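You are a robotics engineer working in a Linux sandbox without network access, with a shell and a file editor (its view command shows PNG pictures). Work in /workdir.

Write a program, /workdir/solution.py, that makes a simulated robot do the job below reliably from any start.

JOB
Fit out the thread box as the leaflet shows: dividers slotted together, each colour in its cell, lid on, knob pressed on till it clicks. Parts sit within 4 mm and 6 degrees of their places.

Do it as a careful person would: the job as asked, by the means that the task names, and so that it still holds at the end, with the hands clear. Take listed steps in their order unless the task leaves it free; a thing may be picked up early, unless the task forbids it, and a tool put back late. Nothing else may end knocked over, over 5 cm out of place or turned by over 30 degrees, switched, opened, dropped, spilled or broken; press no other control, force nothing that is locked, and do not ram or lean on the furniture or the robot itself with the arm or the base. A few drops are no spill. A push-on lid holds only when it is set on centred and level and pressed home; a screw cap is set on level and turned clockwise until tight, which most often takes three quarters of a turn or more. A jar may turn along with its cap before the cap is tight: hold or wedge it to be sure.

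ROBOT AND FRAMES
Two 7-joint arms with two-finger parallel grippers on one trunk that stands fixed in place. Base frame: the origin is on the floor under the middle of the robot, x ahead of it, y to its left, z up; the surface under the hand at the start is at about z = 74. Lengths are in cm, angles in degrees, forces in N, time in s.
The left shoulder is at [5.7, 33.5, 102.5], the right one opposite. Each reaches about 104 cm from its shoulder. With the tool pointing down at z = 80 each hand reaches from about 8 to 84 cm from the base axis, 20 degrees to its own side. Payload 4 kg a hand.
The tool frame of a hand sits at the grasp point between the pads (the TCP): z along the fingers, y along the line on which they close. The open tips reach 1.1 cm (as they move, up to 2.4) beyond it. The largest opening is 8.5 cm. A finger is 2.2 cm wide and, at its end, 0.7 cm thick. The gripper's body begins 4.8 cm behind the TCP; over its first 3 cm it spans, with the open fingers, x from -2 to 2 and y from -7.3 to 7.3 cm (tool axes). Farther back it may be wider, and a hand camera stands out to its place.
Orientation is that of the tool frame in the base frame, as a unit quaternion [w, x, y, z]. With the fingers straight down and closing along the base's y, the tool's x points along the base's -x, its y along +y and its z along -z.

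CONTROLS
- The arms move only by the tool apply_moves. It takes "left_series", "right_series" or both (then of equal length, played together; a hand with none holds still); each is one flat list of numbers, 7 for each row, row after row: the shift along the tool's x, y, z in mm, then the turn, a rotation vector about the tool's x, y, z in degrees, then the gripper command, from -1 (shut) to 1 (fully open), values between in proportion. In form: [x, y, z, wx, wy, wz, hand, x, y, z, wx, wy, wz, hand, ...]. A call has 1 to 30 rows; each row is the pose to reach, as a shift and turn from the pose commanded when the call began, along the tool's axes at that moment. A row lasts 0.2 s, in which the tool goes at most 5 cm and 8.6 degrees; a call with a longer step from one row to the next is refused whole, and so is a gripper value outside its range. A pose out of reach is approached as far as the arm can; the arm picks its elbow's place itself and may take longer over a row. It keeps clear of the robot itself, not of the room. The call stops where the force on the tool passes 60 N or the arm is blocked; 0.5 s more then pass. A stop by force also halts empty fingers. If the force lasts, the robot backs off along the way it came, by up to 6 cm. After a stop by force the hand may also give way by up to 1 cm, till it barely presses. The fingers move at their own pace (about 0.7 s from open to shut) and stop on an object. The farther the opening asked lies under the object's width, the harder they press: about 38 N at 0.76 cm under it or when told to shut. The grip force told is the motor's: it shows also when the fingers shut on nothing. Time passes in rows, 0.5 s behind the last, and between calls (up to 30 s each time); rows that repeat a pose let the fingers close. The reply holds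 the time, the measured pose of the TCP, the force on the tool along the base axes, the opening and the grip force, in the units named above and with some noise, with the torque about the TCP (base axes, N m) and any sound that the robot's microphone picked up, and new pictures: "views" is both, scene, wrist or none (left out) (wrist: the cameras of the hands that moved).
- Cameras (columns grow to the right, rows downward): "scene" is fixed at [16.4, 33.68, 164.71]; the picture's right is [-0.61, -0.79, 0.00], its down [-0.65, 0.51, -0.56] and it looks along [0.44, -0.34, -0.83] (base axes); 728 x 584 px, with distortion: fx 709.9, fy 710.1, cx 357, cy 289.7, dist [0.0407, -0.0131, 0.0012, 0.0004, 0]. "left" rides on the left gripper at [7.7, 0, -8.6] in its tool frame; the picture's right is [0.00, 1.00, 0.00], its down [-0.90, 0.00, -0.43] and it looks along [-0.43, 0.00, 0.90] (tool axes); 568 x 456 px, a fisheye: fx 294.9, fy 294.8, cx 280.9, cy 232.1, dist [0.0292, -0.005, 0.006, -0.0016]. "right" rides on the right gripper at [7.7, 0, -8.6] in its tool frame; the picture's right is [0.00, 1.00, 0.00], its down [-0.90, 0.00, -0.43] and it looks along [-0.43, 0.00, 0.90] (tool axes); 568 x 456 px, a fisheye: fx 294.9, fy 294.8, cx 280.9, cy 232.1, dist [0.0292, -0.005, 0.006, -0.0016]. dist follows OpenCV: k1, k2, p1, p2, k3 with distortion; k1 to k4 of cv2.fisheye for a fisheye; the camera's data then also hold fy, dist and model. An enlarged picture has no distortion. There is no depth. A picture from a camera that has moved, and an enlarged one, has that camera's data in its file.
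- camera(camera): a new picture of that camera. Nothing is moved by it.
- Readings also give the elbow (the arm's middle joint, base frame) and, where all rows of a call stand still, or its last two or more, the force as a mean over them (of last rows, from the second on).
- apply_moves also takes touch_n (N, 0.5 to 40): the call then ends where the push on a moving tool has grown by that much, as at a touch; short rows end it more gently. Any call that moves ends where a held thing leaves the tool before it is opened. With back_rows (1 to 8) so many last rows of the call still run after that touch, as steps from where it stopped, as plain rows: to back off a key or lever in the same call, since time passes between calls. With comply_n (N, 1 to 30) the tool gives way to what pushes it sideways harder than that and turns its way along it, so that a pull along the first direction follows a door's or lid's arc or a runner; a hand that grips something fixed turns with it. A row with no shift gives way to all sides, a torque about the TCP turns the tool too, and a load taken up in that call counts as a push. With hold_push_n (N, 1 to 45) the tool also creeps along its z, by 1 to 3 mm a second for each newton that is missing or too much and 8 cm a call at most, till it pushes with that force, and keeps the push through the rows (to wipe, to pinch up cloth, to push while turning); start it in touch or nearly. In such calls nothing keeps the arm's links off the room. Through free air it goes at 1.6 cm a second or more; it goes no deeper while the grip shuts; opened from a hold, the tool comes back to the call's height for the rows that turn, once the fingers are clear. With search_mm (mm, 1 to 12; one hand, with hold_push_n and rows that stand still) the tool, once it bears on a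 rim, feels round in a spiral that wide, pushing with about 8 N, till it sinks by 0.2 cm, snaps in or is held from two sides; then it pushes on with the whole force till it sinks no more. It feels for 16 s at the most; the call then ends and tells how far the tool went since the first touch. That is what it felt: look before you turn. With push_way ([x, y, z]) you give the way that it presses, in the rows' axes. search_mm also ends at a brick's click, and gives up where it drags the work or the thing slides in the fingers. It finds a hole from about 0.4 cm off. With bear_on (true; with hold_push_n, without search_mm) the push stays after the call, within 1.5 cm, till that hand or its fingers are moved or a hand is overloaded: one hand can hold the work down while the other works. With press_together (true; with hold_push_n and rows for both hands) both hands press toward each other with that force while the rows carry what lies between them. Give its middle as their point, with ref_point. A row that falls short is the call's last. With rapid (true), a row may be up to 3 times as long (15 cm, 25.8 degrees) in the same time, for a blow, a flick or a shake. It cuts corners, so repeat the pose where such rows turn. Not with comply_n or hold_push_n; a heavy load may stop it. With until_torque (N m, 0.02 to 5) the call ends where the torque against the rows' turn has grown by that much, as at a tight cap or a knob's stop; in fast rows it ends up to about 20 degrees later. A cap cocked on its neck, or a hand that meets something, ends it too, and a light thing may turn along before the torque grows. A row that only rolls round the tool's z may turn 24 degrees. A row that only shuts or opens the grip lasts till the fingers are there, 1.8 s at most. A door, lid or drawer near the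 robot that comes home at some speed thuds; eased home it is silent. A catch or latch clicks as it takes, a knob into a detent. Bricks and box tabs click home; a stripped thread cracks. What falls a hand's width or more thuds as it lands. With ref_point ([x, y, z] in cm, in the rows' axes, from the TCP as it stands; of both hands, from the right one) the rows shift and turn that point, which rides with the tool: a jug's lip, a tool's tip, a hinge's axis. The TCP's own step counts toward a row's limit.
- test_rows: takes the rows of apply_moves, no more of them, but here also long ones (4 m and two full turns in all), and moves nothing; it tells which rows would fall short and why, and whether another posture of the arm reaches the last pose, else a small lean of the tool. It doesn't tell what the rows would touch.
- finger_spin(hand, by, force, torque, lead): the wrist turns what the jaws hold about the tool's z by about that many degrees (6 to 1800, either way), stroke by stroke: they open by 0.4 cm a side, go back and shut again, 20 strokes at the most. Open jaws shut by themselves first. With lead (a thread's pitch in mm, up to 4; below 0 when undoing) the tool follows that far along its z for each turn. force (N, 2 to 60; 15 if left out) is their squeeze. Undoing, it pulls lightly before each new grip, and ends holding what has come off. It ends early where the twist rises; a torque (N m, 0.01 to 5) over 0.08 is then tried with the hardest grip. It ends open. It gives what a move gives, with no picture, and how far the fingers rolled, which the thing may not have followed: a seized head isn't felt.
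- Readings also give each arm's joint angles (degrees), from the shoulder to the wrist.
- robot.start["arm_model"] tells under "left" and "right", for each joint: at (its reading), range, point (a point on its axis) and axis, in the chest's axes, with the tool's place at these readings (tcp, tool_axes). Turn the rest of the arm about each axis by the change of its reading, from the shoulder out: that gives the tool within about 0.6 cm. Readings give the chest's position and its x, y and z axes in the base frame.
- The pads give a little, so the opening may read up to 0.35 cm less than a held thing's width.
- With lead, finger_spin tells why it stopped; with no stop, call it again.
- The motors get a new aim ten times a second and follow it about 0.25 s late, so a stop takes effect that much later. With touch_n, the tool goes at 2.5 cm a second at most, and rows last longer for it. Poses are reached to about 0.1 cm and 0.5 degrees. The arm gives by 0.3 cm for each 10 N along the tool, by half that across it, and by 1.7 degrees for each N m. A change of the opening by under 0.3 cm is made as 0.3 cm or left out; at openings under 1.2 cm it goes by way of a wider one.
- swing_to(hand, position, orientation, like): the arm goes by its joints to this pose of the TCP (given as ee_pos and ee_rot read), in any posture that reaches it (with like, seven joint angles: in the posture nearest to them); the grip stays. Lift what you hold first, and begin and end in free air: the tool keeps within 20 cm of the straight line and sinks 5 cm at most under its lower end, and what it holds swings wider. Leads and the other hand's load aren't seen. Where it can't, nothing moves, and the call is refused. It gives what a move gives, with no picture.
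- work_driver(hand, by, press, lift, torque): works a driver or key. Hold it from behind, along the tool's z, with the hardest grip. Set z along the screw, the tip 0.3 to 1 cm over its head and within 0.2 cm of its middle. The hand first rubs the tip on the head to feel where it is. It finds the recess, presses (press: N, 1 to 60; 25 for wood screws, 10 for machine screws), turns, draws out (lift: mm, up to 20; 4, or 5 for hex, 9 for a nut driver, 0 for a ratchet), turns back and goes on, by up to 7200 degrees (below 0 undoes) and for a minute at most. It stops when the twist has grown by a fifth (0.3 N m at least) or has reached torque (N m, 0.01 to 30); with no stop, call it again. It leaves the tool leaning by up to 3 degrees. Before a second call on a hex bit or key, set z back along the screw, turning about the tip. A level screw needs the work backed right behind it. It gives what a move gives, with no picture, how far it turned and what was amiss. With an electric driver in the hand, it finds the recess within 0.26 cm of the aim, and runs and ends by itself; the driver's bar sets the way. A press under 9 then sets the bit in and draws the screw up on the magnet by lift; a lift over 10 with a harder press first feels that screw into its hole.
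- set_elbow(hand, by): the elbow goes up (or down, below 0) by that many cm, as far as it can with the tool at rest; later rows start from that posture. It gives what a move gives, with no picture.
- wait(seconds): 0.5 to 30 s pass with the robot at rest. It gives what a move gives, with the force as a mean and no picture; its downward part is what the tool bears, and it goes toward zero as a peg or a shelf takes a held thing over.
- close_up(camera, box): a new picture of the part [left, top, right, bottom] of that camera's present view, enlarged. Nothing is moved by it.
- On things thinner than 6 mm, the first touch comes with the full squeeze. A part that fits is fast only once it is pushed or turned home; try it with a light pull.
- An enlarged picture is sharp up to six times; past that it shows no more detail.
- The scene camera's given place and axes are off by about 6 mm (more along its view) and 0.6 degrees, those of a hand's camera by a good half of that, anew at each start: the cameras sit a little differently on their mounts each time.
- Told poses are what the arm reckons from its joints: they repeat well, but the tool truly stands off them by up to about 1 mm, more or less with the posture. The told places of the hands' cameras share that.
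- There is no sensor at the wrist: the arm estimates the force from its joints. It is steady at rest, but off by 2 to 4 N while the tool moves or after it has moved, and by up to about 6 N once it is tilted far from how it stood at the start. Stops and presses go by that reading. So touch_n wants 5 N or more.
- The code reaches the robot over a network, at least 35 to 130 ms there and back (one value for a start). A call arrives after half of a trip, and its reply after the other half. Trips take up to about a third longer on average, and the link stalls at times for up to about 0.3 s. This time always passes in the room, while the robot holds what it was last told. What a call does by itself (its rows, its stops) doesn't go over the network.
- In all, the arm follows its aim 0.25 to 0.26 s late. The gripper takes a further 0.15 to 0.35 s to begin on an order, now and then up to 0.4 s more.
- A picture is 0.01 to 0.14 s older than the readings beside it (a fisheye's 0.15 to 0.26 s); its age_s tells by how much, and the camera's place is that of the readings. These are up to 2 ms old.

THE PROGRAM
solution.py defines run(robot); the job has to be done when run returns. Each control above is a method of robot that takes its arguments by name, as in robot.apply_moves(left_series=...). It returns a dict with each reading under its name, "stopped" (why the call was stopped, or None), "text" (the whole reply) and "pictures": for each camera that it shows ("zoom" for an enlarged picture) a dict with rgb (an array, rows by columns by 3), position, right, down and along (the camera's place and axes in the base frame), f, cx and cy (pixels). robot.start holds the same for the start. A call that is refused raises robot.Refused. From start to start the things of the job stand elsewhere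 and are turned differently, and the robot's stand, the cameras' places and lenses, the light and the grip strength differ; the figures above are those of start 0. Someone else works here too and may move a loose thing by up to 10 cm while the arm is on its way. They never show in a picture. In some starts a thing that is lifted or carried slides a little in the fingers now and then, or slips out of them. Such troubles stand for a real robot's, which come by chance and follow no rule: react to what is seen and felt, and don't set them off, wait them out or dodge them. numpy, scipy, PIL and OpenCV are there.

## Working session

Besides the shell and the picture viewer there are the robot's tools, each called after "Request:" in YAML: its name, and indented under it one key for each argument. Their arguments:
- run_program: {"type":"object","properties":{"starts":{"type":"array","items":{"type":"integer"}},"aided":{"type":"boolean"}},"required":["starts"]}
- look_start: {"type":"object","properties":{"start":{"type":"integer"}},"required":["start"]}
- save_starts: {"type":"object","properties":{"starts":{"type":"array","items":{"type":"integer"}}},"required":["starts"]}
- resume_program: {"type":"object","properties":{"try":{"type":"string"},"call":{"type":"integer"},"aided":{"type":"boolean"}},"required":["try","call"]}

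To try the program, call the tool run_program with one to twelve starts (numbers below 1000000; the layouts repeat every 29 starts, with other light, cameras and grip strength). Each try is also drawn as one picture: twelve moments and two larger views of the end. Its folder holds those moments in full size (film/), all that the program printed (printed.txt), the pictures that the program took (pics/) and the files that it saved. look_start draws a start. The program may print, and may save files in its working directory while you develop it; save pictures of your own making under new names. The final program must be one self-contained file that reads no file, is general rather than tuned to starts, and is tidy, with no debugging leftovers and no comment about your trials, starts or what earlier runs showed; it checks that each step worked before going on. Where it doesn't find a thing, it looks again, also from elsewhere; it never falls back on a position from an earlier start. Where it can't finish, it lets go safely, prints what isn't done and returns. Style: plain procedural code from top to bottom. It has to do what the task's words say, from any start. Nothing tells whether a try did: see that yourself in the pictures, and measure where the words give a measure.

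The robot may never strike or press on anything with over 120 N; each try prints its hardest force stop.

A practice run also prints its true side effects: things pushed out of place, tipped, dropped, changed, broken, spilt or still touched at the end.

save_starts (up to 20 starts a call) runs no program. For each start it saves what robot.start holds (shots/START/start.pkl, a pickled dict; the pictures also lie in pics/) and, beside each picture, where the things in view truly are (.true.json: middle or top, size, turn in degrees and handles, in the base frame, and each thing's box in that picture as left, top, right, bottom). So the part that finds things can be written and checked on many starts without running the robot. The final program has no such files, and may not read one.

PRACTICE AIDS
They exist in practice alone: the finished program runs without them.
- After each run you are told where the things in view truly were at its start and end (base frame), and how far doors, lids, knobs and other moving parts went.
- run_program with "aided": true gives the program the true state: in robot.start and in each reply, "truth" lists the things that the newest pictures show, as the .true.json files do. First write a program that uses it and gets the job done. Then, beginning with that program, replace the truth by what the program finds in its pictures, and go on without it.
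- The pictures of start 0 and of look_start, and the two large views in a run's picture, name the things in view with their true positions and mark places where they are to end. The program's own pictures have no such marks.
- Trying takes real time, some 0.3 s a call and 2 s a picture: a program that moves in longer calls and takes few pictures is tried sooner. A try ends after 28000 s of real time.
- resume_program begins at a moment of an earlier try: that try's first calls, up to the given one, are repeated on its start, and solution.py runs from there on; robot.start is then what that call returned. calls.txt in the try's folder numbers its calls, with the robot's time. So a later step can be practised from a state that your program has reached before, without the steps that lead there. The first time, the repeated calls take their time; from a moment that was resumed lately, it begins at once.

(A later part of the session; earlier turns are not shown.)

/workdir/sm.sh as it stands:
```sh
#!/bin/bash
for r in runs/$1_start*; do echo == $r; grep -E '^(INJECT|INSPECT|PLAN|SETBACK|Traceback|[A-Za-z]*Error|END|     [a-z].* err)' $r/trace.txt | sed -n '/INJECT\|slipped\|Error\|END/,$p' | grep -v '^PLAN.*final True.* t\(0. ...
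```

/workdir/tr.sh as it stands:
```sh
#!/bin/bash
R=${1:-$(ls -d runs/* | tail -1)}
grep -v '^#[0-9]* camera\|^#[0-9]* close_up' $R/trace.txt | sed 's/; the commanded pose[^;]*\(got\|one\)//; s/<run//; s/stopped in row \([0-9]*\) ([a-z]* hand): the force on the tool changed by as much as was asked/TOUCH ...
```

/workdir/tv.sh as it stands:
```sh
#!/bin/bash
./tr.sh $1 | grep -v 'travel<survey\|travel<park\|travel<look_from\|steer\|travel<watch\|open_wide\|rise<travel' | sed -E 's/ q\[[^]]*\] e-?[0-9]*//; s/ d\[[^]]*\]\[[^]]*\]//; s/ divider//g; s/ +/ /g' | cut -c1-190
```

Request:
run_program:
  starts: [178,179,182,186,189,201]
  aided: true

```text
start 178: the program ran to its end; ended at 3090 s after 1183 calls; force stops 0; side effects: none; picture: runs/031_start178/film.png
truly, at the start (base frame, cm): thread box middle [64.1, 10.6, 76.8], turned -10.0 degrees; slotted divider middle [64.9, 38.2, 76.4], turned -90.0 degrees; slotted divider middle [68.7, 38.2, 76.4], turned -90.0 degrees; slotted divider middle [72.5, 38.2, 76.4], turned -90.0 degrees; slotted divider middle [76.3, 38.2, 76.4], turned -90.0 degrees; red reel middle [42.5, 40.9, 75.7], turned -91.0 degrees; orange reel middle [58.3, 48.2, 77.5], turned -90.0 degrees; yellow reel middle [52.8, 41.8, 77.5], turned 179.0 degrees; green reel middle [51.3, -14.8, 77.5], turned -90.0 degrees; blue reel middle [48.3, 28.0, 77.5], turned 83.0 degrees; purple reel middle [51.3, -7.8, 77.5], turned -90.0 degrees; pink reel middle [59.0, 39.4, 77.5], turned 77.0 degrees; white reel middle [50.8, 34.9, 77.5], turned -90.0 degrees; black reel middle [54.8, 27.5, 77.5], turned -40.0 degrees; window lid middle [65.8, -13.2, 78.2], turned 8.0 degrees; lid knob middle [56.5, -26.2, 75.7], turned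 19.0 degrees
truly, at the end (base frame, cm): thread box middle [63.4, 10.2, 76.8], turned -10.0 degrees; slotted divider middle [64.0, 12.8, 77.8], turned -10.0 degrees; slotted divider middle [62.9, 7.5, 77.8], turned 170.0 degrees; slotted divider middle [66.1, 9.7, 77.8], turned 79.0 degrees; slotted divider middle [60.8, 10.6, 77.8], turned -102.0 degrees; red reel middle [59.1, 16.4, 78.9], turned 131.0 degrees; orange reel middle [64.4, 15.5, 78.9], turned -70.0 degrees; yellow reel middle [69.7, 14.6, 78.9], turned -42.0 degrees; green reel middle [58.2, 11.1, 78.9], turned -85.0 degrees; blue reel middle [63.6, 10.3, 78.9], turned 90.0 degrees; purple reel middle [68.9, 9.1, 78.9], turned -71.0 degrees; pink reel middle [57.2, 5.7, 78.9], turned 86.0 degrees; white reel middle [62.1, 5.5, 80.3], turned 49.0 degrees; black reel middle [54.9, 27.5, 77.5], turned -40.0 degrees; window lid middle [65.8, -13.2, 78.2], turned 8.0 degrees; lid knob middle [56.5, -26.2, 75.7], turned 19.0 degrees
Setback: the second lower divider slipped out of the fingers.
Setback: the second lower divider slipped out of the fingers.
Setback: the first upper divider slipped out of the fingers.
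Setback: the second upper divider slipped out of the fingers.
Setback: the orange slipped out of the fingers.
Setback: the yellow slipped out of the fingers.
Setback: the pink slipped out of the fingers.
Setback: the white slipped out of the fingers.
Setback: no hand can get at the white.
Setback: no hand can get at the white.
Setback: no hand can get at the white.
Setback: no hand can get at the white.
Setback: no hand can get at the white.
Setback: no hand can get at the white.
Setback: no hand can get at the white.
Not done: white, black, lid, knob.

start 179: the program ran to its end; ended at 2652 s after 1024 calls; force stops 0; side effects: none; picture: runs/031_start179/film.png
truly, at the start (base frame, cm): thread box middle [64.2, -1.6, 76.8], turned -92.0 degrees; slotted divider middle [64.9, 28.2, 76.4], turned -90.0 degrees; slotted divider middle [68.7, 28.2, 76.4], turned -90.0 degrees; slotted divider middle [72.5, 28.2, 76.4], turned -90.0 degrees; slotted divider middle [76.3, 28.2, 76.4], turned -90.0 degrees; red reel middle [51.6, 31.3, 77.5], turned 86.0 degrees; orange reel middle [56.6, 38.6, 77.5], turned 66.0 degrees; yellow reel middle [42.9, 38.6, 75.7], turned 85.0 degrees; green reel middle [51.2, -47.0, 75.7], turned -1.0 degrees; blue reel middle [53.4, 15.9, 77.5], turned -140.0 degrees; purple reel middle [54.8, -28.3, 77.5], turned 98.0 degrees; pink reel middle [54.2, 25.3, 77.5], turned -159.0 degrees; white reel middle [47.8, 23.6, 77.5], turned -13.0 degrees; black reel middle [58.3, 31.6, 77.5], turned -90.0 degrees; window lid middle [72.3, -33.4, 78.2], turned 79.0 degrees; lid knob middle [50.0, -26.9, 75.7], turned -117.0 degrees
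truly, at the end (base frame, cm): thread box middle [63.6, -1.0, 76.8], turned -92.0 degrees; slotted divider middle [66.3, -1.1, 77.8], turned -92.0 degrees; slotted divider middle [60.9, -0.9, 77.8], turned -92.0 degrees; slotted divider middle [63.5, -3.6, 77.8], turned -1.0 degrees; slotted divider middle [63.8, 1.7, 77.8], turned -2.0 degrees; red reel middle [69.1, 4.2, 78.9], turned 85.0 degrees; orange reel middle [69.0, -1.2, 78.9], turned 57.0 degrees; yellow reel middle [68.8, -6.5, 78.9], turned -87.0 degrees; green reel middle [63.8, 4.4, 78.9], turned 62.0 degrees; blue reel middle [63.7, -1.0, 78.9], turned -142.0 degrees; purple reel middle [63.4, -6.4, 78.9], turned 97.0 degrees; pink reel middle [58.3, 4.5, 78.9], turned -161.0 degrees; white reel middle [58.0, -0.9, 78.9], turned -15.0 degrees; black reel middle [57.9, 1.8, 84.7], turned -86.0 degrees; window lid middle [72.3, -33.4, 78.2], turned 79.0 degrees; lid knob middle [50.0, -26.9, 75.7], turned -117.0 degrees
Setback: the second upper divider slipped out of the fingers.
Setback: the orange slipped out of the fingers.
Setback: the green slipped out of the fingers.
Setback: the black slipped out of the fingers.
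Setback: the black is not to be seen.
Setback: the black is not to be seen.
Setback: the black is not to be seen.
Setback: the black is not to be seen.
Setback: the black is not to be seen.
Setback: no hand can get at the black.
Setback: the black is not to be seen.
Setback: the black is not to be seen.
Setback: the black is not to be seen.
Setback: the black is not to be seen.
Setback: the black is not to be seen.
Not done: black, lid, knob.

start 182: the program ran to its end; ended at 1627 s after 731 calls; force stops 0; side effects: none; picture: runs/031_start182/film.png
truly, at the start (base frame, cm): thread box middle [70.0, 0.7, 76.8], turned -85.0 degrees; slotted divider middle [69.9, 28.2, 76.4], turned -90.0 degrees; slotted divider middle [73.7, 28.2, 76.4], turned -90.0 degrees; slotted divider middle [77.5, 28.2, 76.4], turned -90.0 degrees; slotted divider middle [81.3, 28.2, 76.4], turned -90.0 degrees; red reel middle [56.1, 28.1, 77.5], turned 164.0 degrees; orange reel middle [55.6, 16.0, 77.5], turned 7.0 degrees; yellow reel middle [53.8, 38.3, 77.5], turned 152.0 degrees; green reel middle [46.9, -42.9, 76.9], turned -2.0 degrees; blue reel middle [63.3, 18.2, 77.5], turned -90.0 degrees; purple reel middle [57.6, -29.1, 77.5], turned -177.0 degrees; pink reel middle [64.8, 24.8, 77.5], turned 145.0 degrees; white reel middle [55.8, 22.3, 77.5], turned -21.0 degrees; black reel middle [63.3, 31.5, 77.5], turned -90.0 degrees; window lid middle [74.1, -35.9, 78.2], turned 115.0 degrees; lid knob middle [56.2, -40.2, 75.7], turned -65.0 degrees
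truly, at the end (base frame, cm): 
Setback: the first upper divider slipped out of the fingers.
Setback: the first upper divider is no longer where it was.
Setback: the second upper divider slipped out of the fingers.
Setback: the red slipped out of the fingers.
Setback: the purple slipped out of the fingers.
Setback: the white slipped out of the fingers.
The thread box is fitted out.

start 186: the program ran to its end; ended at 2091 s after 793 calls; force stops 0; side effects: none; picture: runs/031_start186/film.png
truly, at the start (base frame, cm): thread box middle [64.7, -7.5, 76.8], turned -91.0 degrees; slotted divider middle [69.9, 23.2, 76.4], turned -90.0 degrees; slotted divider middle [73.7, 23.2, 76.4], turned -90.0 degrees; slotted divider middle [77.5, 23.2, 76.4], turned -90.0 degrees; slotted divider middle [81.3, 23.2, 76.4], turned -90.0 degrees; red reel middle [54.4, 27.8, 77.5], turned -8.0 degrees; orange reel middle [63.3, 33.2, 77.5], turned -90.0 degrees; yellow reel middle [55.0, 33.9, 77.5], turned 138.0 degrees; green reel middle [59.7, -34.6, 77.5], turned 175.0 degrees; blue reel middle [64.9, 17.9, 77.5], turned -112.0 degrees; purple reel middle [54.3, -23.7, 77.5], turned 165.0 degrees; pink reel middle [64.2, 6.0, 76.9], turned 20.0 degrees; white reel middle [52.9, 12.3, 77.5], turned 75.0 degrees; black reel middle [55.3, 21.6, 77.5], turned 106.0 degrees; window lid middle [73.1, -34.1, 78.2], turned -90.0 degrees; lid knob middle [49.0, -49.6, 75.1], turned 161.0 degrees
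truly, at the end (base frame, cm): thread box middle [64.7, -7.1, 76.8], turned -91.0 degrees; slotted divider middle [67.4, -7.2, 77.8], turned -91.0 degrees; slotted divider middle [62.4, -5.8, 79.7], turned -91.0 degrees; slotted divider middle [77.5, 23.2, 76.4], turned -90.0 degrees; slotted divider middle [81.3, 23.2, 76.4], turned -90.0 degrees; red reel middle [54.4, 27.8, 77.5], turned -8.0 degrees; orange reel middle [63.3, 33.2, 77.5], turned -90.0 degrees; yellow reel middle [55.0, 33.9, 77.5], turned 138.0 degrees; green reel middle [59.7, -34.6, 77.5], turned 175.0 degrees; blue reel middle [64.9, 17.9, 77.5], turned -112.0 degrees; purple reel middle [54.3, -23.7, 77.5], turned 165.0 degrees; pink reel middle [64.2, 6.0, 76.9], turned 20.0 degrees; white reel middle [52.9, 12.3, 77.5], turned 75.0 degrees; black reel middle [55.3, 21.6, 77.5], turned 106.0 degrees; window lid middle [73.1, -34.1, 78.2], turned -90.0 degrees; lid knob middle [49.0, -49.6, 75.1], turned 161.0 degrees
Setback: the first lower divider slipped out of the fingers.
Setback: the second lower divider slipped out of the fingers.
Setback: the second lower divider slipped out of the fingers.
Setback: the left arm can't get where it should.
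Setback: the left arm can't get where it should.
Setback: the left arm can't get where it should.
Setback: the left arm can't get where it should.
Setback: the left arm can't get where it should.
Setback: the left arm can't get where it should.
Setback: the left arm can't get where it should.
Setback: the left arm can't get where it should.
Setback: the left arm can't get where it should.
Setback: the left arm can't get where it should.
Setback: the left arm can't get where it should.
Setback: the left arm can't get where it should.
Not done: second lower divider, first upper divider, second upper divider, red, orange, yellow, green, blue, purple, pink, white, black, lid, knob.

start 189: the program ran to its end; ended at 2935 s after 1294 calls; force stops 0; side effects: none; picture: runs/031_start189/film.png
truly, at the start (base frame, cm): thread box middle [64.7, -0.3, 76.8], turned -8.0 degrees; slotted divider middle [64.9, 28.2, 76.4], turned -90.0 degrees; slotted divider middle [68.7, 28.2, 76.4], turned -90.0 degrees; slotted divider middle [72.5, 28.2, 76.4], turned -90.0 degrees; slotted divider middle [76.3, 28.2, 76.4], turned -90.0 degrees; red reel middle [47.9, 30.9, 77.5], turned 72.0 degrees; orange reel middle [59.5, 17.4, 77.5], turned 4.0 degrees; yellow reel middle [59.6, 39.6, 77.5], turned -34.0 degrees; green reel middle [50.3, -28.4, 77.5], turned 132.0 degrees; blue reel middle [53.2, 15.0, 77.5], turned 58.0 degrees; purple reel middle [53.2, -19.8, 77.5], turned 38.0 degrees; pink reel middle [58.3, 24.9, 77.5], turned -90.0 degrees; white reel middle [50.8, 24.9, 77.5], turned -90.0 degrees; black reel middle [58.3, 31.5, 77.5], turned -90.0 degrees; window lid middle [73.7, -33.5, 78.2], turned -76.0 degrees; lid knob middle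 [49.8, -37.1, 75.7], turned 96.0 degrees
truly, at the end (base frame, cm): thread box middle [64.2, -0.3, 76.8], turned -6.0 degrees; slotted divider middle [64.5, 2.4, 77.8], turned -6.0 degrees; slotted divider middle [63.9, -3.0, 77.8], turned -6.0 degrees; slotted divider middle [66.9, -0.6, 77.8], turned -97.0 degrees; slotted divider middle [61.6, 0.0, 77.8], turned -97.0 degrees; red reel middle [59.3, 5.7, 78.9], turned 66.0 degrees; orange reel middle [64.8, 5.1, 78.9], turned -3.0 degrees; yellow reel middle [69.9, 4.6, 78.9], turned -53.0 degrees; green reel middle [58.8, 0.3, 78.9], turned 126.0 degrees; blue reel middle [64.1, -0.2, 78.9], turned 99.0 degrees; purple reel middle [69.6, -0.9, 78.9], turned 16.0 degrees; pink reel middle [58.3, -4.9, 78.9], turned -103.0 degrees; white reel middle [63.6, -5.6, 78.9], turned -81.0 degrees; black reel middle [68.9, -6.2, 78.9], turned 18.0 degrees; window lid middle [64.0, -0.4, 79.6], turned -96.0 degrees; lid knob middle [64.0, -0.4, 83.6], turned -124.0 degrees
Setback: the second lower divider slipped out of the fingers.
Setback: row 1 steps farther than a row can; nothing moved.
Setback: the second upper divider slipped out of the fingers.
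Setback: the second upper divider slipped out of the fingers.
Setback: the yellow slipped out of the fingers.
Setback: the blue slipped out of the fingers.
Setback: the pink slipped out of the fingers.
Setback: the black slipped out of the fingers.
Setback: the lid slipped out of the fingers.
Setback: the knob slipped out of the fingers.
Setback: the knob slipped out of the fingers.
Setback: the knob has not clicked on.
The thread box is fitted out.

start 201: the program ran to its end; ended at 1456 s after 676 calls; force stops 0; side effects: none; picture: runs/031_start201/film.png
truly, at the start (base frame, cm): thread box middle [61.2, 0.9, 76.8], turned -179.0 degrees; slotted divider middle [64.9, 28.2, 76.4], turned -90.0 degrees; slotted divider middle [68.7, 28.2, 76.4], turned -90.0 degrees; slotted divider middle [72.5, 28.2, 76.4], turned -90.0 degrees; slotted divider middle [76.3, 28.2, 76.4], turned -90.0 degrees; red reel middle [42.3, 31.2, 75.7], turned -93.0 degrees; orange reel middle [58.3, 38.2, 77.5], turned -90.0 degrees; yellow reel middle [48.8, 38.3, 77.5], turned -17.0 degrees; green reel middle [42.5, -40.1, 75.7], turned -90.0 degrees; blue reel middle [58.2, 14.9, 77.5], turned -164.0 degrees; purple reel middle [49.5, -17.1, 77.5], turned -179.0 degrees; pink reel middle [57.0, 23.2, 77.5], turned -91.0 degrees; white reel middle [49.7, 19.1, 77.5], turned -7.0 degrees; black reel middle [58.2, 29.7, 77.5], turned 111.0 degrees; window lid middle [68.1, -28.0, 78.2], turned -90.0 degrees; lid knob middle [54.7, -47.0, 75.1], turned -151.0 degrees
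truly, at the end (base frame, cm): 
Setback: the red slipped out of the fingers.
Setback: the orange slipped out of the fingers.
Setback: the white slipped out of the fingers.
Setback: the black slipped out of the fingers.
The thread box is fitted out.
```

```bash
cd /workdir; ./sm.sh 031 24 | sed -E 's/ \| err\[[^]]*\]/ |/' | cut -c1-110
```

```text
== runs/031_start178
INJECT second lower
 second lower [70.25 35.8 75.98] y90.0 t88.7 | y-90.0 t90 ev0.52
INSPECT 126 second lower [70.26 35.81 76. ] y90.0 t88.3 | y-90.0 t90 ev0.55
PLAN second lower left cost 2.8 final False [70.26 35.81 76. ] y90.0 t88.3 | y-90.0 t90
SETBACK the second lower slipped out of the fingers
 second lower [70.26 35.46 75.98] y91.1 t88.6 | y-89.0 t90 ev0.54
INSPECT 191 second lower [70.26 35.45 75.98] y91.2 t87.9 | y-89.0 t90 ev0.56
PLAN second lower left cost 2.7 final False [70.26 35.45 75.98] y91.2 t87.9 | y-89.0 t90
INJECT first upper
 first upper [70.04 34.09 75.67] y89.9 t116.1 | y-90.0 t118 ev0.46
INSPECT 297 first upper [70.05 34.1 75.67] y89.8 t116.8 | y-90.0 t118 ev0.47
PLAN first upper left cost 6.2 final False [70.05 34.1 75.67] y89.8 t116.8 | y-90.0 t118
INJECT second upper
PLAN second upper left cost 0.3 final True [69.34 26.06 77.2 ] y-93.8 t174.1 | y-94.0 t174
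INSPECT 447 red [42.52 40.97 75.76] y179.9 t90.0 | y-91.0 t90 ev0.41
PLAN red left cost 4.4 final False [42.52 40.97 75.76] y179.9 t90.0 | y-91.0 t90
INJECT orange
INJECT yellow
 yellow [51.3 43.46 76.25] y-55.5 t95.3 | y-145.0 t90 ev0.35
INSPECT 621 yellow [51.31 43.5 76.36] y-139.7 t90.0 | y-145.0 t90 ev0.38
PLAN yellow left cost 2.4 final False [51.31 43.5 76.36] y-139.7 t90.0 | y-145.0 t90
INJECT pink
INJECT white
 white [62.24 5.65 80.47] y80.2 t52.8 | y49.0 t127 ev0.41
== runs/031_start179
INJECT second upper
 second upper [69.23 15.66 75.06] y120.3 t89.6 | y-60.0 t90 ev0.54
INSPECT 160 second upper [69.24 15.67 75.04] y120.2 t90.8 | y-60.0 t90 ev0.54
PLAN second upper left cost 5.7 final False [69.24 15.67 75.04] y120.2 t90.8 | y-60.0 t90
INJECT orange
INSPECT 347 yellow [42.8 38.66 75.75] y-112.1 t90.0 | y85.0 t90 ev0.39
PLAN yellow left cost 2.3 final False [42.8 38.66 75.75] y-112.1 t90.0 | y85.0 t90
INSPECT 394 green [ 51.24 -46.97 75.76] y-174.5 t90.0 | y-1.0 t90 ev0.37
PLAN green right cost 2.7 final False [ 51.24 -46.97 75.76] y-174.5 t90.0 | y-1.0 t90
SETBACK the green slipped out of the fingers
INSPECT 464 green [ 36.75 -38.88 75.76] y163.1 t90.0 | y175.0 t90 ev0.36
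PLAN green right cost 2.8 final False [ 36.75 -38.88 75.76] y163.1 t90.0 | y175.0 t90
INJECT black
SETBACK the black is not to be seen
SETBACK the black is not to be seen
SETBACK the black is not to be seen
SETBACK the black is not to be seen
SETBACK the black is not to be seen
 black [ 49.26 -62.4 77.3 ] y89.9 t47.5 | y-86.0 t0 ev0.27
INSPECT 839 black [ 49.26 -62.4 77.3 ] y89.9 t47.5 | y-86.0 t0 ev0.27
PLAN none black
SETBACK no hand can get at the black
SETBACK the black is not to be seen
SETBACK the black is not to be seen
== runs/031_start182
INJECT first upper
 first upper [92.14 20.89 76.25] y11.4 t112.6 | y-90.0 t180 ev0.31
SETBACK the first upper is no longer where it was
INSPECT 141 first upper none
 first upper [73.61 15.02 77.25] y-47.5 t166.0 | y-48.0 t167 ev0.41
INSPECT 192 first upper [73.6 14.99 77.28] y-47.7 t165.6 | y-48.0 t167 ev0.35
PLAN first upper left cost 0.7 final True [73.6 14.99 77.28] y-47.7 t165.6 | y-48.0 t167
INJECT second upper
PLAN second upper left cost 1.9 final True [73.08 12.35 77.21] y-27.1 t173.7 | y-27.0 t173
SETBACK the red slipped out of the fingers
INJECT purple
 purple [ 63.73 -17.93 76.34] y5.3 t90.0 | y132.0 t90 ev0.44
INSPECT 511 purple [ 63.76 -17.91 76.36] y-25.4 t90.0 | y132.0 t90 ev0.40
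PLAN purple right cost 2.6 final False [ 63.76 -17.91 76.36] y-25.4 t90.0 | y132.0 t90
SETBACK the white slipped out of the fingers
PLAN lid right cost 2.3 final True [ 74.03 -36.04 78.19] y24.7 t0.2
INSPECT 695 knob [ 56.08 -40.25 75.7 ] y-0.0 t0.0 ev0.40
PLAN knob right cost 1.0 final True [ 56.08 -40.25 75.7 ] y-0.0 t0.0
END 1500 s 309 cpu
== runs/031_start186
INJECT first lower
 first lower [67.67 -2.93 80.36] y88.6 t20.2 | y-91.0 t20 ev0.47
INSPECT 88 first lower [67.68 -2.94 80.42] y88.6 t20.1 | y-91.0 t20 ev0.44
PLAN first lower left cost 1.3 final True [67.68 -2.94 80.42] y88.6 t20.1 | y-91.0 t20
INJECT second lower
 second lower [62.49 -5.83 79.74] y88.9 t15.2 | y-91.0 t15 ev0.42
INSPECT 177 second lower [62.51 -5.81 79.78] y89.0 t15.5 | y-91.0 t15 ev0.41
PLAN second lower left cost 0.7 final True [62.51 -5.81 79.78] y89.0 t15.5 | y-91.0 t15
SETBACK the second lower slipped out of the fingers
 second lower [62.46 -5.77 79.81] y88.9 t15.6 | y-91.0 t15 ev0.41
INSPECT 236 second lower [62.48 -5.73 79.77] y88.9 t15.7 | y-91.0 t15 ev0.41
PLAN second lower left cost 0.6 final True [62.48 -5.73 79.77] y88.9 t15.7 | y-91.0 t15
SETBACK the left arm can't get where it should
 second lower [62.44 -5.8 79.75] y89.1 t15.2 | y-91.0 t15 ev0.41
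INSPECT 294 second lower [62.47 -5.78 79.81] y88.9 t15.5 | y-91.0 t15 ev0.41
PLAN second lower left cost 0.6 final True [62.47 -5.78 79.81] y88.9 t15.5 | y-91.0 t15
SETBACK the left arm can't get where it should
 second lower [62.45 -5.8 79.78] y88.7 t15.2 | y-91.0 t15 ev0.41
INSPECT 354 second lower [62.49 -5.79 79.81] y88.8 t15.6 | y-91.0 t15 ev0.42
PLAN second lower left cost 0.6 final True [62.49 -5.79 79.81] y88.8 t15.6 | y-91.0 t15
SETBACK the left arm can't get where it should
INSPECT 403 second lower [62.47 -5.77 79.84] y88.8 t15.5 | y-91.0 t15 ev0.40
PLAN second lower left cost 0.6 final True [62.47 -5.77 79.84] y88.8 t15.5 | y-91.0 t15
SETBACK the left arm can't get where it should
== runs/031_start189
INJECT second lower
 second lower [64.35 1.47 79.14] y157.7 t128.0 | y-22.0 t129 ev0.50
INSPECT 116 second lower [64.3 1.45 79.04] y157.6 t128.1 | y-22.0 t129 ev0.45
PLAN second lower left cost 6.7 final False [64.3 1.45 79.04] y157.6 t128.1 | y-22.0 t129
SETBACK the second upper slipped out of the fingers
 second upper [76.62 28.32 76.52] y-90.1 t168.9 | y-90.0 t167 ev0.40
INSPECT 312 second upper [76.66 28.32 76.54] y-90.0 t168.6 | y-90.0 t167 ev0.38
PLAN second upper left cost 2.7 final True [76.66 28.32 76.54] y-90.0 t168.6 | y-90.0 t167
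INJECT second upper
PLAN second upper left cost 0.9 final True [76.29 28.35 76.42] y-90.1 t179.9 | y-90.0 t180
INJECT yellow
INJECT blue
INSPECT 592 blue [47.94 6.23 75.76] y38.2 t90.0 | y171.0 t90 ev0.41
PLAN blue left cost 2.2 final False [47.94 6.23 75.76] y38.2 t90.0 | y171.0 t90
INJECT pink
INJECT black
INSPECT 798 black [70.75 15.2 76.36] y-94.8 t90.0 | y-84.0 t90 ev0.34
PLAN black left cost 2.4 final False [70.75 15.2 76.36] y-94.8 t90.0 | y-84.0 t90
PLAN lid right cost 1.1 final True [ 73.73 -33.46 78.34] y13.8 t0.2 | y-76.0 t0 OLD
INJECT lid
 lid [65.52 -6.48 82.55] y-1.7 t25.5 | y-96.0 t26 ev0.56
INSPECT 902 lid [65.52 -6.45 82.6 ] y-1.6 t26.0 | y-96.0 t26 ev0.52
PLAN lid right cost 0.3 final False [65.52 -6.45 82.6 ] y-1.6 t26.0 | y-96.0 t26
PLAN lid right cost 1.1 final True [ 73.73 -33.46 78.28] y13.9 t0.1 | y-76.0 t0 OLD
== runs/031_start201
INJECT red
INSPECT 187 red [43.44 27.02 75.75] y103.2 t90.0 | y121.0 t90 ev0.37
PLAN red left cost 3.1 final False [43.44 27.02 75.75] y103.2 t90.0 | y121.0 t90
INJECT orange
INSPECT 322 green [ 42.39 -40.1 75.75] y-122.1 t90.0 | y-90.0 t90 ev0.36
PLAN green right cost 2.6 final False [ 42.39 -40.1 75.75] y-122.1 t90.0 | y-90.0 t90
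INJECT white
INJECT black
PLAN lid right cost 0.9 final True [ 68.06 -28. 78.24] y-0.1 t0.3
INSPECT 585 knob [ 54.68 -46.98 75.06] y-180.0 t180.0 | y-151.0 t180 ev0.42
PLAN knob right cost 5.0 final False [ 54.68 -46.98 75.06] y-180.0 t180.0 | y-151.0 t180
INSPECT 613 knob [ 42.08 -23.03 75.1 ] y-89.7 t60.0 | y-117.0 t58 ev0.38
PLAN knob right cost 1.9 final False [ 42.08 -23.03 75.1 ] y-89.7 t60.0 | y-117.0 t58
INSPECT 640 knob [ 39.95 -14.01 75.08] y0.0 t0.0 | y-81.0 t0 ev0.50
END 1204 s 161 cpu
```

```bash
cd /workdir; for r in 178 179 182 186 189; do echo == $r; ./tv.sh runs/031_start$r | grep -B4 'SETBACK.*\(slipped\|row 1\|clicked\)' | awk '/INJECT/{skip=1} /^--/{if(!skip)printf "%s",b; b="";skip=0;next} {b=b $0 "\n"} END{if(!skip)printf "%s",b}' | cut -c1-200; done
```

```text
== 178
#146 t404 lower<take l n2 {'touch_n': 8} p[70.47, 28.26, 80.43] y90p1r-3 F[-0.6, 0.6, -2.0] g4.45/0 
#147 t406 lower<take l n7 {'touch_n': 8} p[70.38, 28.23, 78.05] y90p1r-3 F[-0.4, -0.8, -0.8] g4.45/0 
#148 t408 set_opening<take l n4 p[70.4, 28.24, 78.1] y90p1r-3 F[-0.3, -0.6, -0.8] g3.61/11 
#149 t410 rise<take l n6 p[70.46, 28.32, 85.13] y90p1r-3 F[-0.7, 0.9, -1.0] g3.31/0 stopped in row 6 (left hand): the held thing left the tool 
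SETBACK the second lower slipped out of the fingers
== 179
#419 t976 travel<put r n30 p[44.82, -43.64, 87.48] y-82p32r35 F[0.8, 1.6, -0.8] g3.44/41 
#420 t979 travel<put r n12 p[42.77, -42.84, 86.86] y-120p60r-0 F[-1.8, 0.7, -0.7] g3.44/40 
 hold [421, 422] ev0.27>0.46 before err[ 0.07 -0.04 -0.14] y86.0 t180 after green [ 42.14 -43.83 86.27] y59.6 t0.5 | err[0.14 0.17 0.07] y86.0 t180
#423 t983 lower<set_down r n22 {'touch_n': 8} p[42.57, -42.95, 81.39] y-120p60r0 F[-0.1, 0.0, -0.8] g0.0/29 stopped in row 15 (right hand): the held thing left the tool 
SETBACK the green slipped out of the fingers
== 182
#312 t779 lower<take l n1 {'touch_n': 8} p[55.88, 28.65, 83.64] y-60p15r0 F[-0.5, -0.2, 0.5] g4.95/0 
#313 t781 lower<take l n7 {'touch_n': 8} p[55.88, 28.53, 81.27] y-60p15r0 F[-1.8, 1.9, 0.0] g4.95/0 
#314 t783 set_opening<take l n4 p[55.87, 28.53, 81.26] y-60p15r0 F[-1.8, 2.1, 0.2] g3.45/29 
#315 t785 rise<take l n7 p[55.89, 28.49, 89.38] y-60p15r-0 F[-0.9, 0.3, -0.7] g0.0/24 stopped in row 7 (left hand): the held thing left the tool 
SETBACK the red slipped out of the fingers
#587 t1329 set_opening<take l n4 p[55.85, 22.26, 81.35] y45p0r0 F[-1.0, -1.1, 0.0] g3.45/29 
#588 t1332 rise<take l n8 p[55.9, 22.24, 90.06] y45p0r0 F[-0.1, 1.1, -1.4] g3.45/29 
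STEP at 588
#589 t1333 travel<put l n9 p[60.2, 10.35, 90.0] y47p-0r-0 F[-2.3, 2.1, -0.4] g0.0/23 stopped in row 5 (left hand): the held thing left the tool 
SETBACK the white slipped out of the fingers
== 186
#194 t550 lower<take l n9 {'touch_n': 8} p[62.26, -6.88, 84.58] y-92p-0r-4 F[1.5, 0.6, 0.6] g2.27/0 
#195 t552 lower<take l n7 {'touch_n': 8} p[62.21, -6.29, 82.4] y-92p-1r-4 F[0.6, -0.6, 1.1] g2.27/0 
#196 t554 set_opening<take l n4 p[62.22, -6.28, 82.41] y-92p-1r-4 F[0.6, -0.6, 1.1] g0.39/22 
#197 t555 rise<take l n6 p[62.16, -6.29, 88.1] y-92p-1r-4 F[1.2, 0.2, 0.3] g0.0/20 stopped in row 6 (left hand): the held thing left the tool 
SETBACK the second lower slipped out of the fingers
== 189
#264 t632 lower<take l n12 {'touch_n': 8} p[75.99, 28.22, 81.25] y-90p0r-4 F[0.6, -1.9, 0.8] g2.27/0 
#265 t634 lower<take l n7 {'touch_n': 8} p[75.95, 28.18, 78.98] y-90p-0r-4 F[1.2, -0.4, 1.3] g2.27/0 
#266 t636 set_opening<take l n4 p[75.96, 28.18, 79.02] y-90p-0r-4 F[1.9, -0.4, 1.5] g0.4/30 
#267 t638 rise<take l n7 p[75.98, 28.25, 86.56] y-90p-0r-4 F[-0.8, -0.3, 0.9] g0.0/27 stopped in row 7 (left hand): the held thing left the tool 
SETBACK the second upper slipped out of the fingers
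#1094 t2500 set_opening<take l n4 p[61.34, 0.57, 85.52] y-30p-0r-0 F[2.1, -0.7, 1.4] g2.37/33 
#1095 t2501 rise<take l n2 p[61.34, 0.59, 87.03] y-30p-0r-0 F[0.9, -0.6, -0.1] g2.37/34 
STEP at 1095
#1096 t2503 travel<put l n8 p[48.43, -3.33, 87.11] y-30p0r-0 F[2.2, -0.6, 0.5] g0.0/28 stopped in row 5 (left hand): the held thing left the tool 
SETBACK the knob slipped out of the fingers
#1169 t2681 press_knob<work r n7 p[64.14, -0.37, 89.79] y135p0r0 F[-2.2, -0.6, -1.3] g0.0/26 
 refit [1171, 1172] OK ev0.63 moved0.07 lid [64.02 -0.46 79.74] y-6.1 t0.0 | err[0.12 0.04 0.14] y-96.0 t0
 refit [1171, 1172] OK ev0.19 moved1.26 knob [63.43 0.5 83.99] y-36.2 t0.4 | err[-3.27 -0.3 0.59] y-158.0 t60
 confirm True False ev0.19 knob [63.43 0.5 83.99] y-36.2 t0.4 | err[-3.27 -0.3 0.59] y-158.0 t60
SETBACK the knob has not clicked on
```

```bash
cd /workdir; ./tv.sh runs/031_start189 | grep -B8 -A3 'SETBACK.*\(row 1\)' | cut -c1-200; grep -c . runs/031_start189/trace.txt;  ./tv.sh runs/031_start189 | sed -n '/#1096/,$p' | grep -v 'confirm True True' | cut -c1-180 | head -50
```

```text
1277
#1096 t2503 travel<put l n8 p[48.43, -3.33, 87.11] y-30p0r-0 F[2.2, -0.6, 0.5] g0.0/28 stopped in row 5 (left hand): the held thing left the tool 
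SETBACK the knob slipped out of the fingers
STOCK [] missing; wall -59.5
STEP at 1137
INSPECT 1137 knob [56.84 -0.86 82.78] y-0.0 t2.3 | err[-0.06 0.04 -0.72] y33.0 t172 ev0.38
PLAN knob right cost 3.8 final True from knob [56.84 -0.86 82.78] y-0.0 t2.3 | err[-0.06 0.04 -0.72] y33.0 t172
#1145 t2646 set_opening<take r n4 p[57.02, -1.16, 95.12] y-60p-0r-0 F[-2.5, 1.7, 1.1] g3.87/0 
#1146 t2653 travel<close_in r n30 p[56.93, -0.93, 88.44] y123p-0r-0 F[-2.4, -0.4, 2.7] g3.87/0 
#1147 t2655 travel<close_in r n6 p[56.74, -0.83, 87.61] y150p-0r0 F[-1.3, -0.5, 0.7] g3.87/0 
 refit [1148] OK ev0.39 moved0.17 knob [56.82 -0.84 82.95] y-0.1 t5.3 | err[-0.08 0.06 -0.55] y33.0 t172
#1149 t2656 lower<close_in r n1 {'touch_n': 8} p[57.02, -0.77, 87.8] y150p3r-2 F[-1.7, -0.2, 2.5] g3.87/0 
 refit [1150] OK ev0.36 moved0.05 knob [56.79 -0.86 82.99] y-0.1 t5.9 | err[-0.11 0.04 -0.51] y33.0 t172
#1151 t2657 lower<take r n1 {'touch_n': 8} p[57.0, -0.76, 87.67] y150p2r-3 F[-1.1, -1.6, 0.7] g3.87/0 
#1152 t2659 lower<take r n7 {'touch_n': 8} p[56.9, -0.86, 85.42] y150p2r-3 F[-2.1, 0.2, 2.7] g3.87/0 
#1153 t2661 set_opening<take r n4 p[56.91, -0.86, 85.43] y150p2r-3 F[-2.0, 0.3, 2.8] g2.37/34 
#1154 t2662 rise<take r n2 p[56.89, -0.87, 87.71] y150p2r-3 F[-2.3, -1.9, 0.0] g2.37/33 
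STEP at 1154
#1155 t2663 travel<put r n4 p[63.91, -0.4, 87.61] y144p-1r2 F[-2.0, -1.4, 1.6] g2.37/34 
 refit [1156, 1157] OK ev0.62 moved0.21 lid [64.07 -0.47 79.86] y-6.1 t0.1 | err[ 0.17 -0.07 0.26] y-96.0 t0
 hold [1156, 1157] ev-0.07>0.25 before err[-0.1 0.13 -0.88] y27.0 t176 after knob [64.1 -0.44 85.36] y-35.7 t0.3 | err[-0. 0.06 -0.64] y27.0 t176
#1158 t2664 lower<set_down r n1 {'touch_n': 8} p[63.86, -0.39, 87.59] y144p-1r2 F[-2.3, 0.4, 2.1] g2.37/33 
#1159 t2666 lower<set_down r n5 {'touch_n': 7} p[63.82, -0.46, 85.92] y144p-2r2 F[0.0, -2.5, 3.8] g2.37/34 
#1160 t2668 set_opening<put r n4 p[63.82, -0.46, 85.92] y144p-2r2 F[-0.5, -2.6, 2.9] g3.52/0 
#1161 t2669 rise<put r n3 p[63.79, -0.43, 88.55] y144p-2r2 F[-3.0, -1.5, 0.2] g3.52/0 
 refit [1162, 1163] OK ev0.63 moved0.15 lid [63.97 -0.42 79.76] y-6.1 t0.0
 refit [1162, 1163] OK ev0.35 moved0.08 knob [63.99 -0.5 83.61] y-36.2 t0.0
STEP at 1163
#1164 t2671 set_opening<press_knob r n4 p[63.83, -0.45, 88.55] y144p-2r2 F[-2.8, -3.0, -0.3] g0.0/26 
#1165 t2672 travel<press_knob r n3 p[64.0, -0.51, 88.38] y135p-0r-0 F[-2.6, -0.2, 2.6] g0.0/26 
#1166 t2674 lower<press_knob r n5 {'touch_n': 6} p[64.05, -0.42, 87.82] y135p-0r-0 F[-2.2, -1.4, 2.5] g0.0/26 TOUCH5 
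#1167 t2676 press_knob<work r n10 {'hold_push_n': 27} p[64.41, -0.28, 87.75] y135p-0r1 F[-2.3, -2.0, 26.9] g0.0/26 
#1168 t2679 press_knob<work r n10 {'hold_push_n': 34} p[64.75, 0.01, 87.64] y135p-0r2 F[1.6, 1.6, 33.7] g0.0/26 
#1169 t2681 press_knob<work r n7 p[64.14, -0.37, 89.79] y135p0r0 F[-2.2, -0.6, -1.3] g0.0/26 
 refit [1171, 1172] OK ev0.63 moved0.07 lid [64.02 -0.46 79.74] y-6.1 t0.0 | err[0.12 0.04 0.14] y-96.0 t0
 refit [1171, 1172] OK ev0.19 moved1.26 knob [63.43 0.5 83.99] y-36.2 t0.4 | err[-3.27 -0.3 0.59] y-158.0 t60
 confirm True False ev0.19 knob [63.43 0.5 83.99] y-36.2 t0.4 | err[-3.27 -0.3 0.59] y-158.0 t60
SETBACK the knob has not clicked on
 refit [1176, 1178, 1180] FAILED ev-0.00 moved0.00 knob [63.35 0.55 83.98] y-36.1 t0.4 | err[-3.35 -0.25 0.58] y-158.0 t60
STOCK [] missing; wall -59.5
STEP at 1209
INSPECT 1209 knob [66.65 0.93 83.57] y-135.1 t60.0 | err[-0.05 0.13 0.17] y-158.0 t60 ev0.33
PLAN knob left cost 2.7 final False from knob [66.65 0.93 83.57] y-135.1 t60.0 | err[-0.05 0.13 0.17] y-158.0 t60
#1216 t2810 set_opening<take l n4 p[66.5, -2.43, 94.3] y-45p15r0 F[-0.7, -0.2, -0.2] g3.92/0 
#1217 t2815 travel<close_in l n23 p[65.81, 0.51, 88.89] y-153p-15r-0 F[0.6, -1.5, -0.5] g3.92/0 
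 refit [1218] OK ev0.32 moved0.05 knob [66.62 0.89 83.59] y-134.8 t60.0 | err[-0.08 0.09 0.19] y-158.0 t60
#1219 t2816 lower<close_in l n2 {'touch_n': 8} p[65.79, 0.44, 88.21] y-153p-15r0 F[1.1, 0.2, 1.0] g3.92/0 
 refit [1220] OK ev0.31 moved0.09 knob [66.68 0.82 83.59] y-134.6 t60.0 | err[-0.02 0.02 0.19] y-158.0 t60
#1221 t2817 lower<take l n1 {'touch_n': 8} p[65.87, 0.5, 87.98] y-153p-15r-0 F[0.3, 0.9, 0.2] g3.92/0 
#1222 t2819 lower<take l n7 {'touch_n': 8} p[65.84, 0.4, 85.72] y-153p-15r-0 F[-0.1, -1.7, 1.6] g3.92/0 
#1223 t2821 set_opening<take l n4 p[65.87, 0.36, 85.74] y-153p-15r-0 F[0.1, 1.4, 1.3] g2.32/34 
```

```bash
cd /workdir; ./tr.sh runs/031_start189 | sed -n '/INSPECT 116/,+22p' | cut -c1-210; grep -n -i -B2 -A2 refus runs/031_start189/calls.txt | head; echo; ./tr.sh runs/031_start186 | sed -n '/INSPECT 236/,+22p' | cut -c1-210
```

```text
INSPECT 116 second lower divider [64.3   1.45 79.04] y157.6 t128.1 | err[-0.1   0.05 -0.06] y-22.0 t129 ev0.45
PLAN second lower divider left cost 6.7 final False from second lower divider [64.3   1.45 79.04] y157.6 t128.1 | err[-0.1   0.05 -0.06] y-22.0 t129
#124 t345 set_opening<take l n4  p[69.65, 11.43, 92.46] y-0p0r0 F[-0.3, 0.8, 1.0] g4.45/0 q[22, 58, 11, 35, -10, 88, -15] e20 d[-0.1 -0.2  0.3][0. 0. 0.]  
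#125 t348 travel<close_in l n9  p[59.77, 2.85, 86.59] y-27p-14r-18 F[1.8, -0.3, -0.8] g4.45/0 q[39, 68, 14, 28, 3, 102, -8] e9 d[ 0.9  0.6 -0.1][ 0.2 -0.1  0.1]  
   refit [126] OK ev0.52 moved0.13 second lower divider [64.38  1.42 79.13] y157.7 t127.9 | err[-0.02  0.02  0.03] y-22.0 t129
#127 t350 lower<close_in l n8 {'touch_n': 8} p[60.01, 1.81, 84.09] y-27p-14r-18 F[0.3, 0.8, 0.8] g4.45/0 q[39, 72, 14, 23, 2, 102, -8] e8 d[ 0.  -0.3 -0.5][-0.1  0.1  0.1]  
   refit [128] OK ev0.47 moved0.08 second lower divider [64.38  1.49 79.15] y157.7 t127.7 | err[-0.02  0.09  0.05] y-22.0 t129
#129 t351 lower<take l n1 {'touch_n': 8} p[59.93, 1.97, 84.0] y-27p-14r-18 F[1.3, -0.4, 0.8] g4.45/0 q[39, 72, 14, 25, 2, 102, -8] e8 d[-0.6 -0.4  0.3][0.2 0.2 0. ]  
#130 t353 lower<take l n8 {'touch_n': 8} p[59.77, 2.98, 81.75] y-27p-14r-17 F[-0.3, 2.6, 0.0] g4.45/0 q[39, 70, 14, 33, 2, 95, -8] e8 d[0.2 0.4 0.8][-0.3 -0.1  0. ]  
#131 t355 set_opening<take l n4  p[59.79, 2.97, 81.72] y-27p-14r-17 F[0.3, 2.0, 0.4] g3.47/9 q[39, 70, 13, 32, 2, 95, -8] e8 d[ 0.2 -0.1 -0.3][0. 0. 0.]  
#132 t357 rise<take l n6  p[59.79, 2.97, 88.15] y-27p-14r-17 F[0.7, -0.3, 0.1] g3.47/9 q[39, 67, 14, 26, 3, 103, -7] e9 d[ 0.   0.  -0.1][-0. -0.  0.]  
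STEP at 132
#133 t363 travel<hand_over r n26  p[43.94, -30.97, 102.02] y-0p0r0 F[0.6, -0.8, 2.4] g8.51/0 q[-18, 13, -26, 98, 6, 70, -10] e-36 d[-0.6  0.3  0.2][-0.1 -0.1 -0.2]  
#134 t365 set_opening<hand_over r n4  p[43.93, -30.96, 102.0] y-0p0r0 F[0.7, -0.9, 2.6] g3.01/0 q[-18, 13, -26, 98, 6, 70, -10] e-36 d[-0.1  0.1 -0.2][0. 0. 0.]  
#135 t368 travel<hand_over l n14  p[43.4, 5.77, 91.97] y-20p0r51 F[1.3, 0.3, 2.2] g3.47/8 q[-5, 39, -16, 102, -46, 62, 42] e36 d[-0.3 -0.   0.3][ 0.1 -0.2  0.1]  
#136 t374 travel<hand_over r n22  p[43.12, -19.07, 96.84] y93p32r17 F[-2.3, -2.0, 1.3] g3.01/0 q[-55, 23, -62, 122, -25, 34, 116] e-47 d[-0.2 -0.2  0.7][-0.1 -0.3 -0.2]  
#137 t375 swing<steer_elbow r n0  p[43.15, -19.11, 96.85] y93p32r17 F[-2.4, -1.2, -0.3] g3.01/0 q[-47, 18, -50, 122, -35, 38, 126] e-43  
#138 t376 travel<hand_over r n3  p[42.99, -17.84, 96.3] y101p30r24 F[-0.4, -2.1, 2.6] g3.01/0 q[-51, 22, -56, 125, -38, 32, 139] e-46 d[-0.5  0.3 -0. ][-0.2 -0.1 -0.1]  
#139 t378 swing<steer_elbow r n0  p[43.01, -17.86, 96.31] y101p30r24 F[-2.7, -1.3, 1.3] g3.01/0 q[-46, 19, -47, 125, -44, 36, 145] e-43  
#140 t378 travel<hand_over r n1  p[42.97, -17.46, 96.17] y104p29r27 F[-2.3, -1.2, 2.1] g3.01/0 q[-47, 21, -50, 126, -46, 34, 151] e-44 d[ 0.  -0.1  0.5][ 0.1 -0.3 -0. ]  
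#141 t381 swing<steer_elbow r n0  p[42.91, -17.44, 96.17] y104p30r27 F[-1.8, -3.4, -0.7] g3.01/0 q[-23, 15, -18, 127, -58, 44, 163] e-38  
#142 t383 swing<steer_elbow r n0  p[42.97, -17.49, 96.18] y104p29r27 F[-2.7, -0.1, -0.4] g3.01/0 q[4, 14, 15, 128, -64, 52, 169] e-33  
#143 t385 swing<steer_elbow r n0  p[42.99, -17.4, 96.14] y104p30r27 F[-2.7, -1.7, 0.1] g3.01/0 q[35, 18, 52, 128, -68, 63, 174] e-26  

INSPECT 236 second lower divider [62.48 -5.73 79.77] y88.9 t15.7 | err[0.08 0.07 0.07] y-91.0 t15 ev0.41
PLAN second lower divider left cost 0.6 final True from second lower divider [62.48 -5.73 79.77] y88.9 t15.7 | err[0.08 0.07 0.07] y-91.0 t15
#245 t712 set_opening<take l n4  p[75.39, 3.62, 89.35] y-90p45r0 F[0.6, -2.5, 1.7] g2.32/0 q[-3, 73, -44, 33, -3, 71, 82] e36 d[-0.1 -0.1  0.3][-0.1 -0.   0.2]  
#246 t713 swing<steer_elbow l n0  p[75.4, 3.61, 89.37] y-90p45r0 F[0.3, -1.6, 0.7] g2.32/0 q[-1, 71, -32, 33, -15, 72, 85] e34  
#247 t715 swing<steer_elbow l n0  p[75.36, 3.59, 89.33] y-90p45r0 F[0.9, -1.5, 0.8] g2.32/0 q[1, 70, -22, 33, -25, 73, 88] e33  
#248 t716 swing<steer_elbow l n0  p[75.38, 3.59, 89.35] y-90p45r0 F[1.1, -1.1, 1.2] g2.32/0 q[4, 69, -7, 34, -39, 76, 92] e31  
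#249 t718 swing<steer_elbow l n0  p[75.39, 3.64, 89.33] y-90p45r0 F[1.5, -1.5, 1.8] g2.32/0 q[8, 68, 7, 34, -52, 79, 96] e28  
#250 t719 swing<steer_elbow l n0  p[75.37, 3.62, 89.33] y-90p45r0 F[0.1, -1.9, 0.7] g2.32/0 q[11, 68, 18, 34, -62, 82, 98] e26  
#251 t721 swing<steer_elbow l n0  p[75.36, 3.65, 89.34] y-90p45r0 F[1.0, -1.2, 0.3] g2.32/0 q[14, 70, 32, 35, -75, 86, 99] e24  
#252 t722 travel<close_in l n5  p[72.92, -2.19, 88.31] y-91p19r-4 F[1.1, -0.5, 1.3] g2.32/0 q[30, 68, 44, 28, -58, 84, 82] e14 d[-0.2 -0.7  0.5][ 0.1 -0.   0.1]  
#253 t724 swing<steer_elbow l n0  p[72.93, -2.21, 88.3] y-91p19r-4 F[1.3, -1.8, -0.1] g2.32/0 q[28, 67, 36, 28, -51, 82, 80] e15  
#254 t725 travel<close_in l n1  p[72.46, -3.1, 88.11] y-91p15r-4 F[0.2, -1.1, 0.6] g2.32/0 q[30, 69, 38, 24, -48, 84, 76] e14 d[-0.7 -0.1 -0.1][ 0.1 -0.1  0.1]  
#255 t727 swing<steer_elbow l n0  p[72.5, -3.08, 88.12] y-91p15r-4 F[0.6, -0.2, -0.1] g2.32/0 q[27, 68, 20, 24, -31, 81, 73] e16  
#256 t728 swing<steer_elbow l n0  p[72.48, -3.12, 88.11] y-91p15r-4 F[0.9, -1.2, -0.6] g2.32/0 q[24, 68, 2, 24, -14, 80, 69] e18  
#257 t730 swing<steer_elbow l n0  p[72.41, -3.1, 88.1] y-91p15r-4 F[1.5, 0.2, 0.9] g2.32/0 q[22, 68, -9, 23, -4, 79, 67] e19  
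#258 t731 swing<steer_elbow l n0  p[72.51, -3.09, 88.18] y-91p15r-4 F[0.9, -0.9, 0.3] g2.32/0 q[20, 69, -24, 22, 12, 80, 64] e20  
#259 t732 travel<close_in l n4  p[71.47, -5.12, 87.62] y-92p6r-5 F[2.3, -0.5, -0.1] g2.32/0 q[29, 77, -19, 3, 16, 93, 62] e14 d[ 3.9 13.4  1.9][-6.4  0.6  0.3]  
#260 t734 swing<steer_elbow l n0  p[71.47, -5.1, 87.61] y-92p6r-5 F[2.2, -0.3, -0.3] g2.32/0 q[29, 77, -19, 2, 16, 94, 62] e14  
#261 t735 swing<steer_elbow l n0  p[71.47, -5.1, 87.62] y-92p6r-5 F[2.2, -0.3, -0.3] g2.32/0 q[29, 77, -19, 2, 16, 94, 62] e14  
#262 t736 swing<steer_elbow l n0  p[71.47, -5.09, 87.61] y-92p6r-5 F[2.2, -0.3, -0.3] g2.32/0 q[29, 77, -19, 2, 16, 94, 62] e14  
#263 t738 swing<steer_elbow l n0  p[71.47, -5.09, 87.62] y-92p6r-5 F[2.2, -0.3, -0.3] g2.32/0 q[29, 77, -19, 2, 16, 94, 62] e14  
SETBACK the left arm can't get where it should
#264 t742 travel<park l n18  p[43.98, 31.03, 101.96] y0p0r-0 F[2.2, -0.6, -0.8] g2.32/0 q[-4, 12, -8, 98, 2, 70, -5] e34 d[-0.2  0.3 -0.4][ 0.1 -0.2  0. ]  
```

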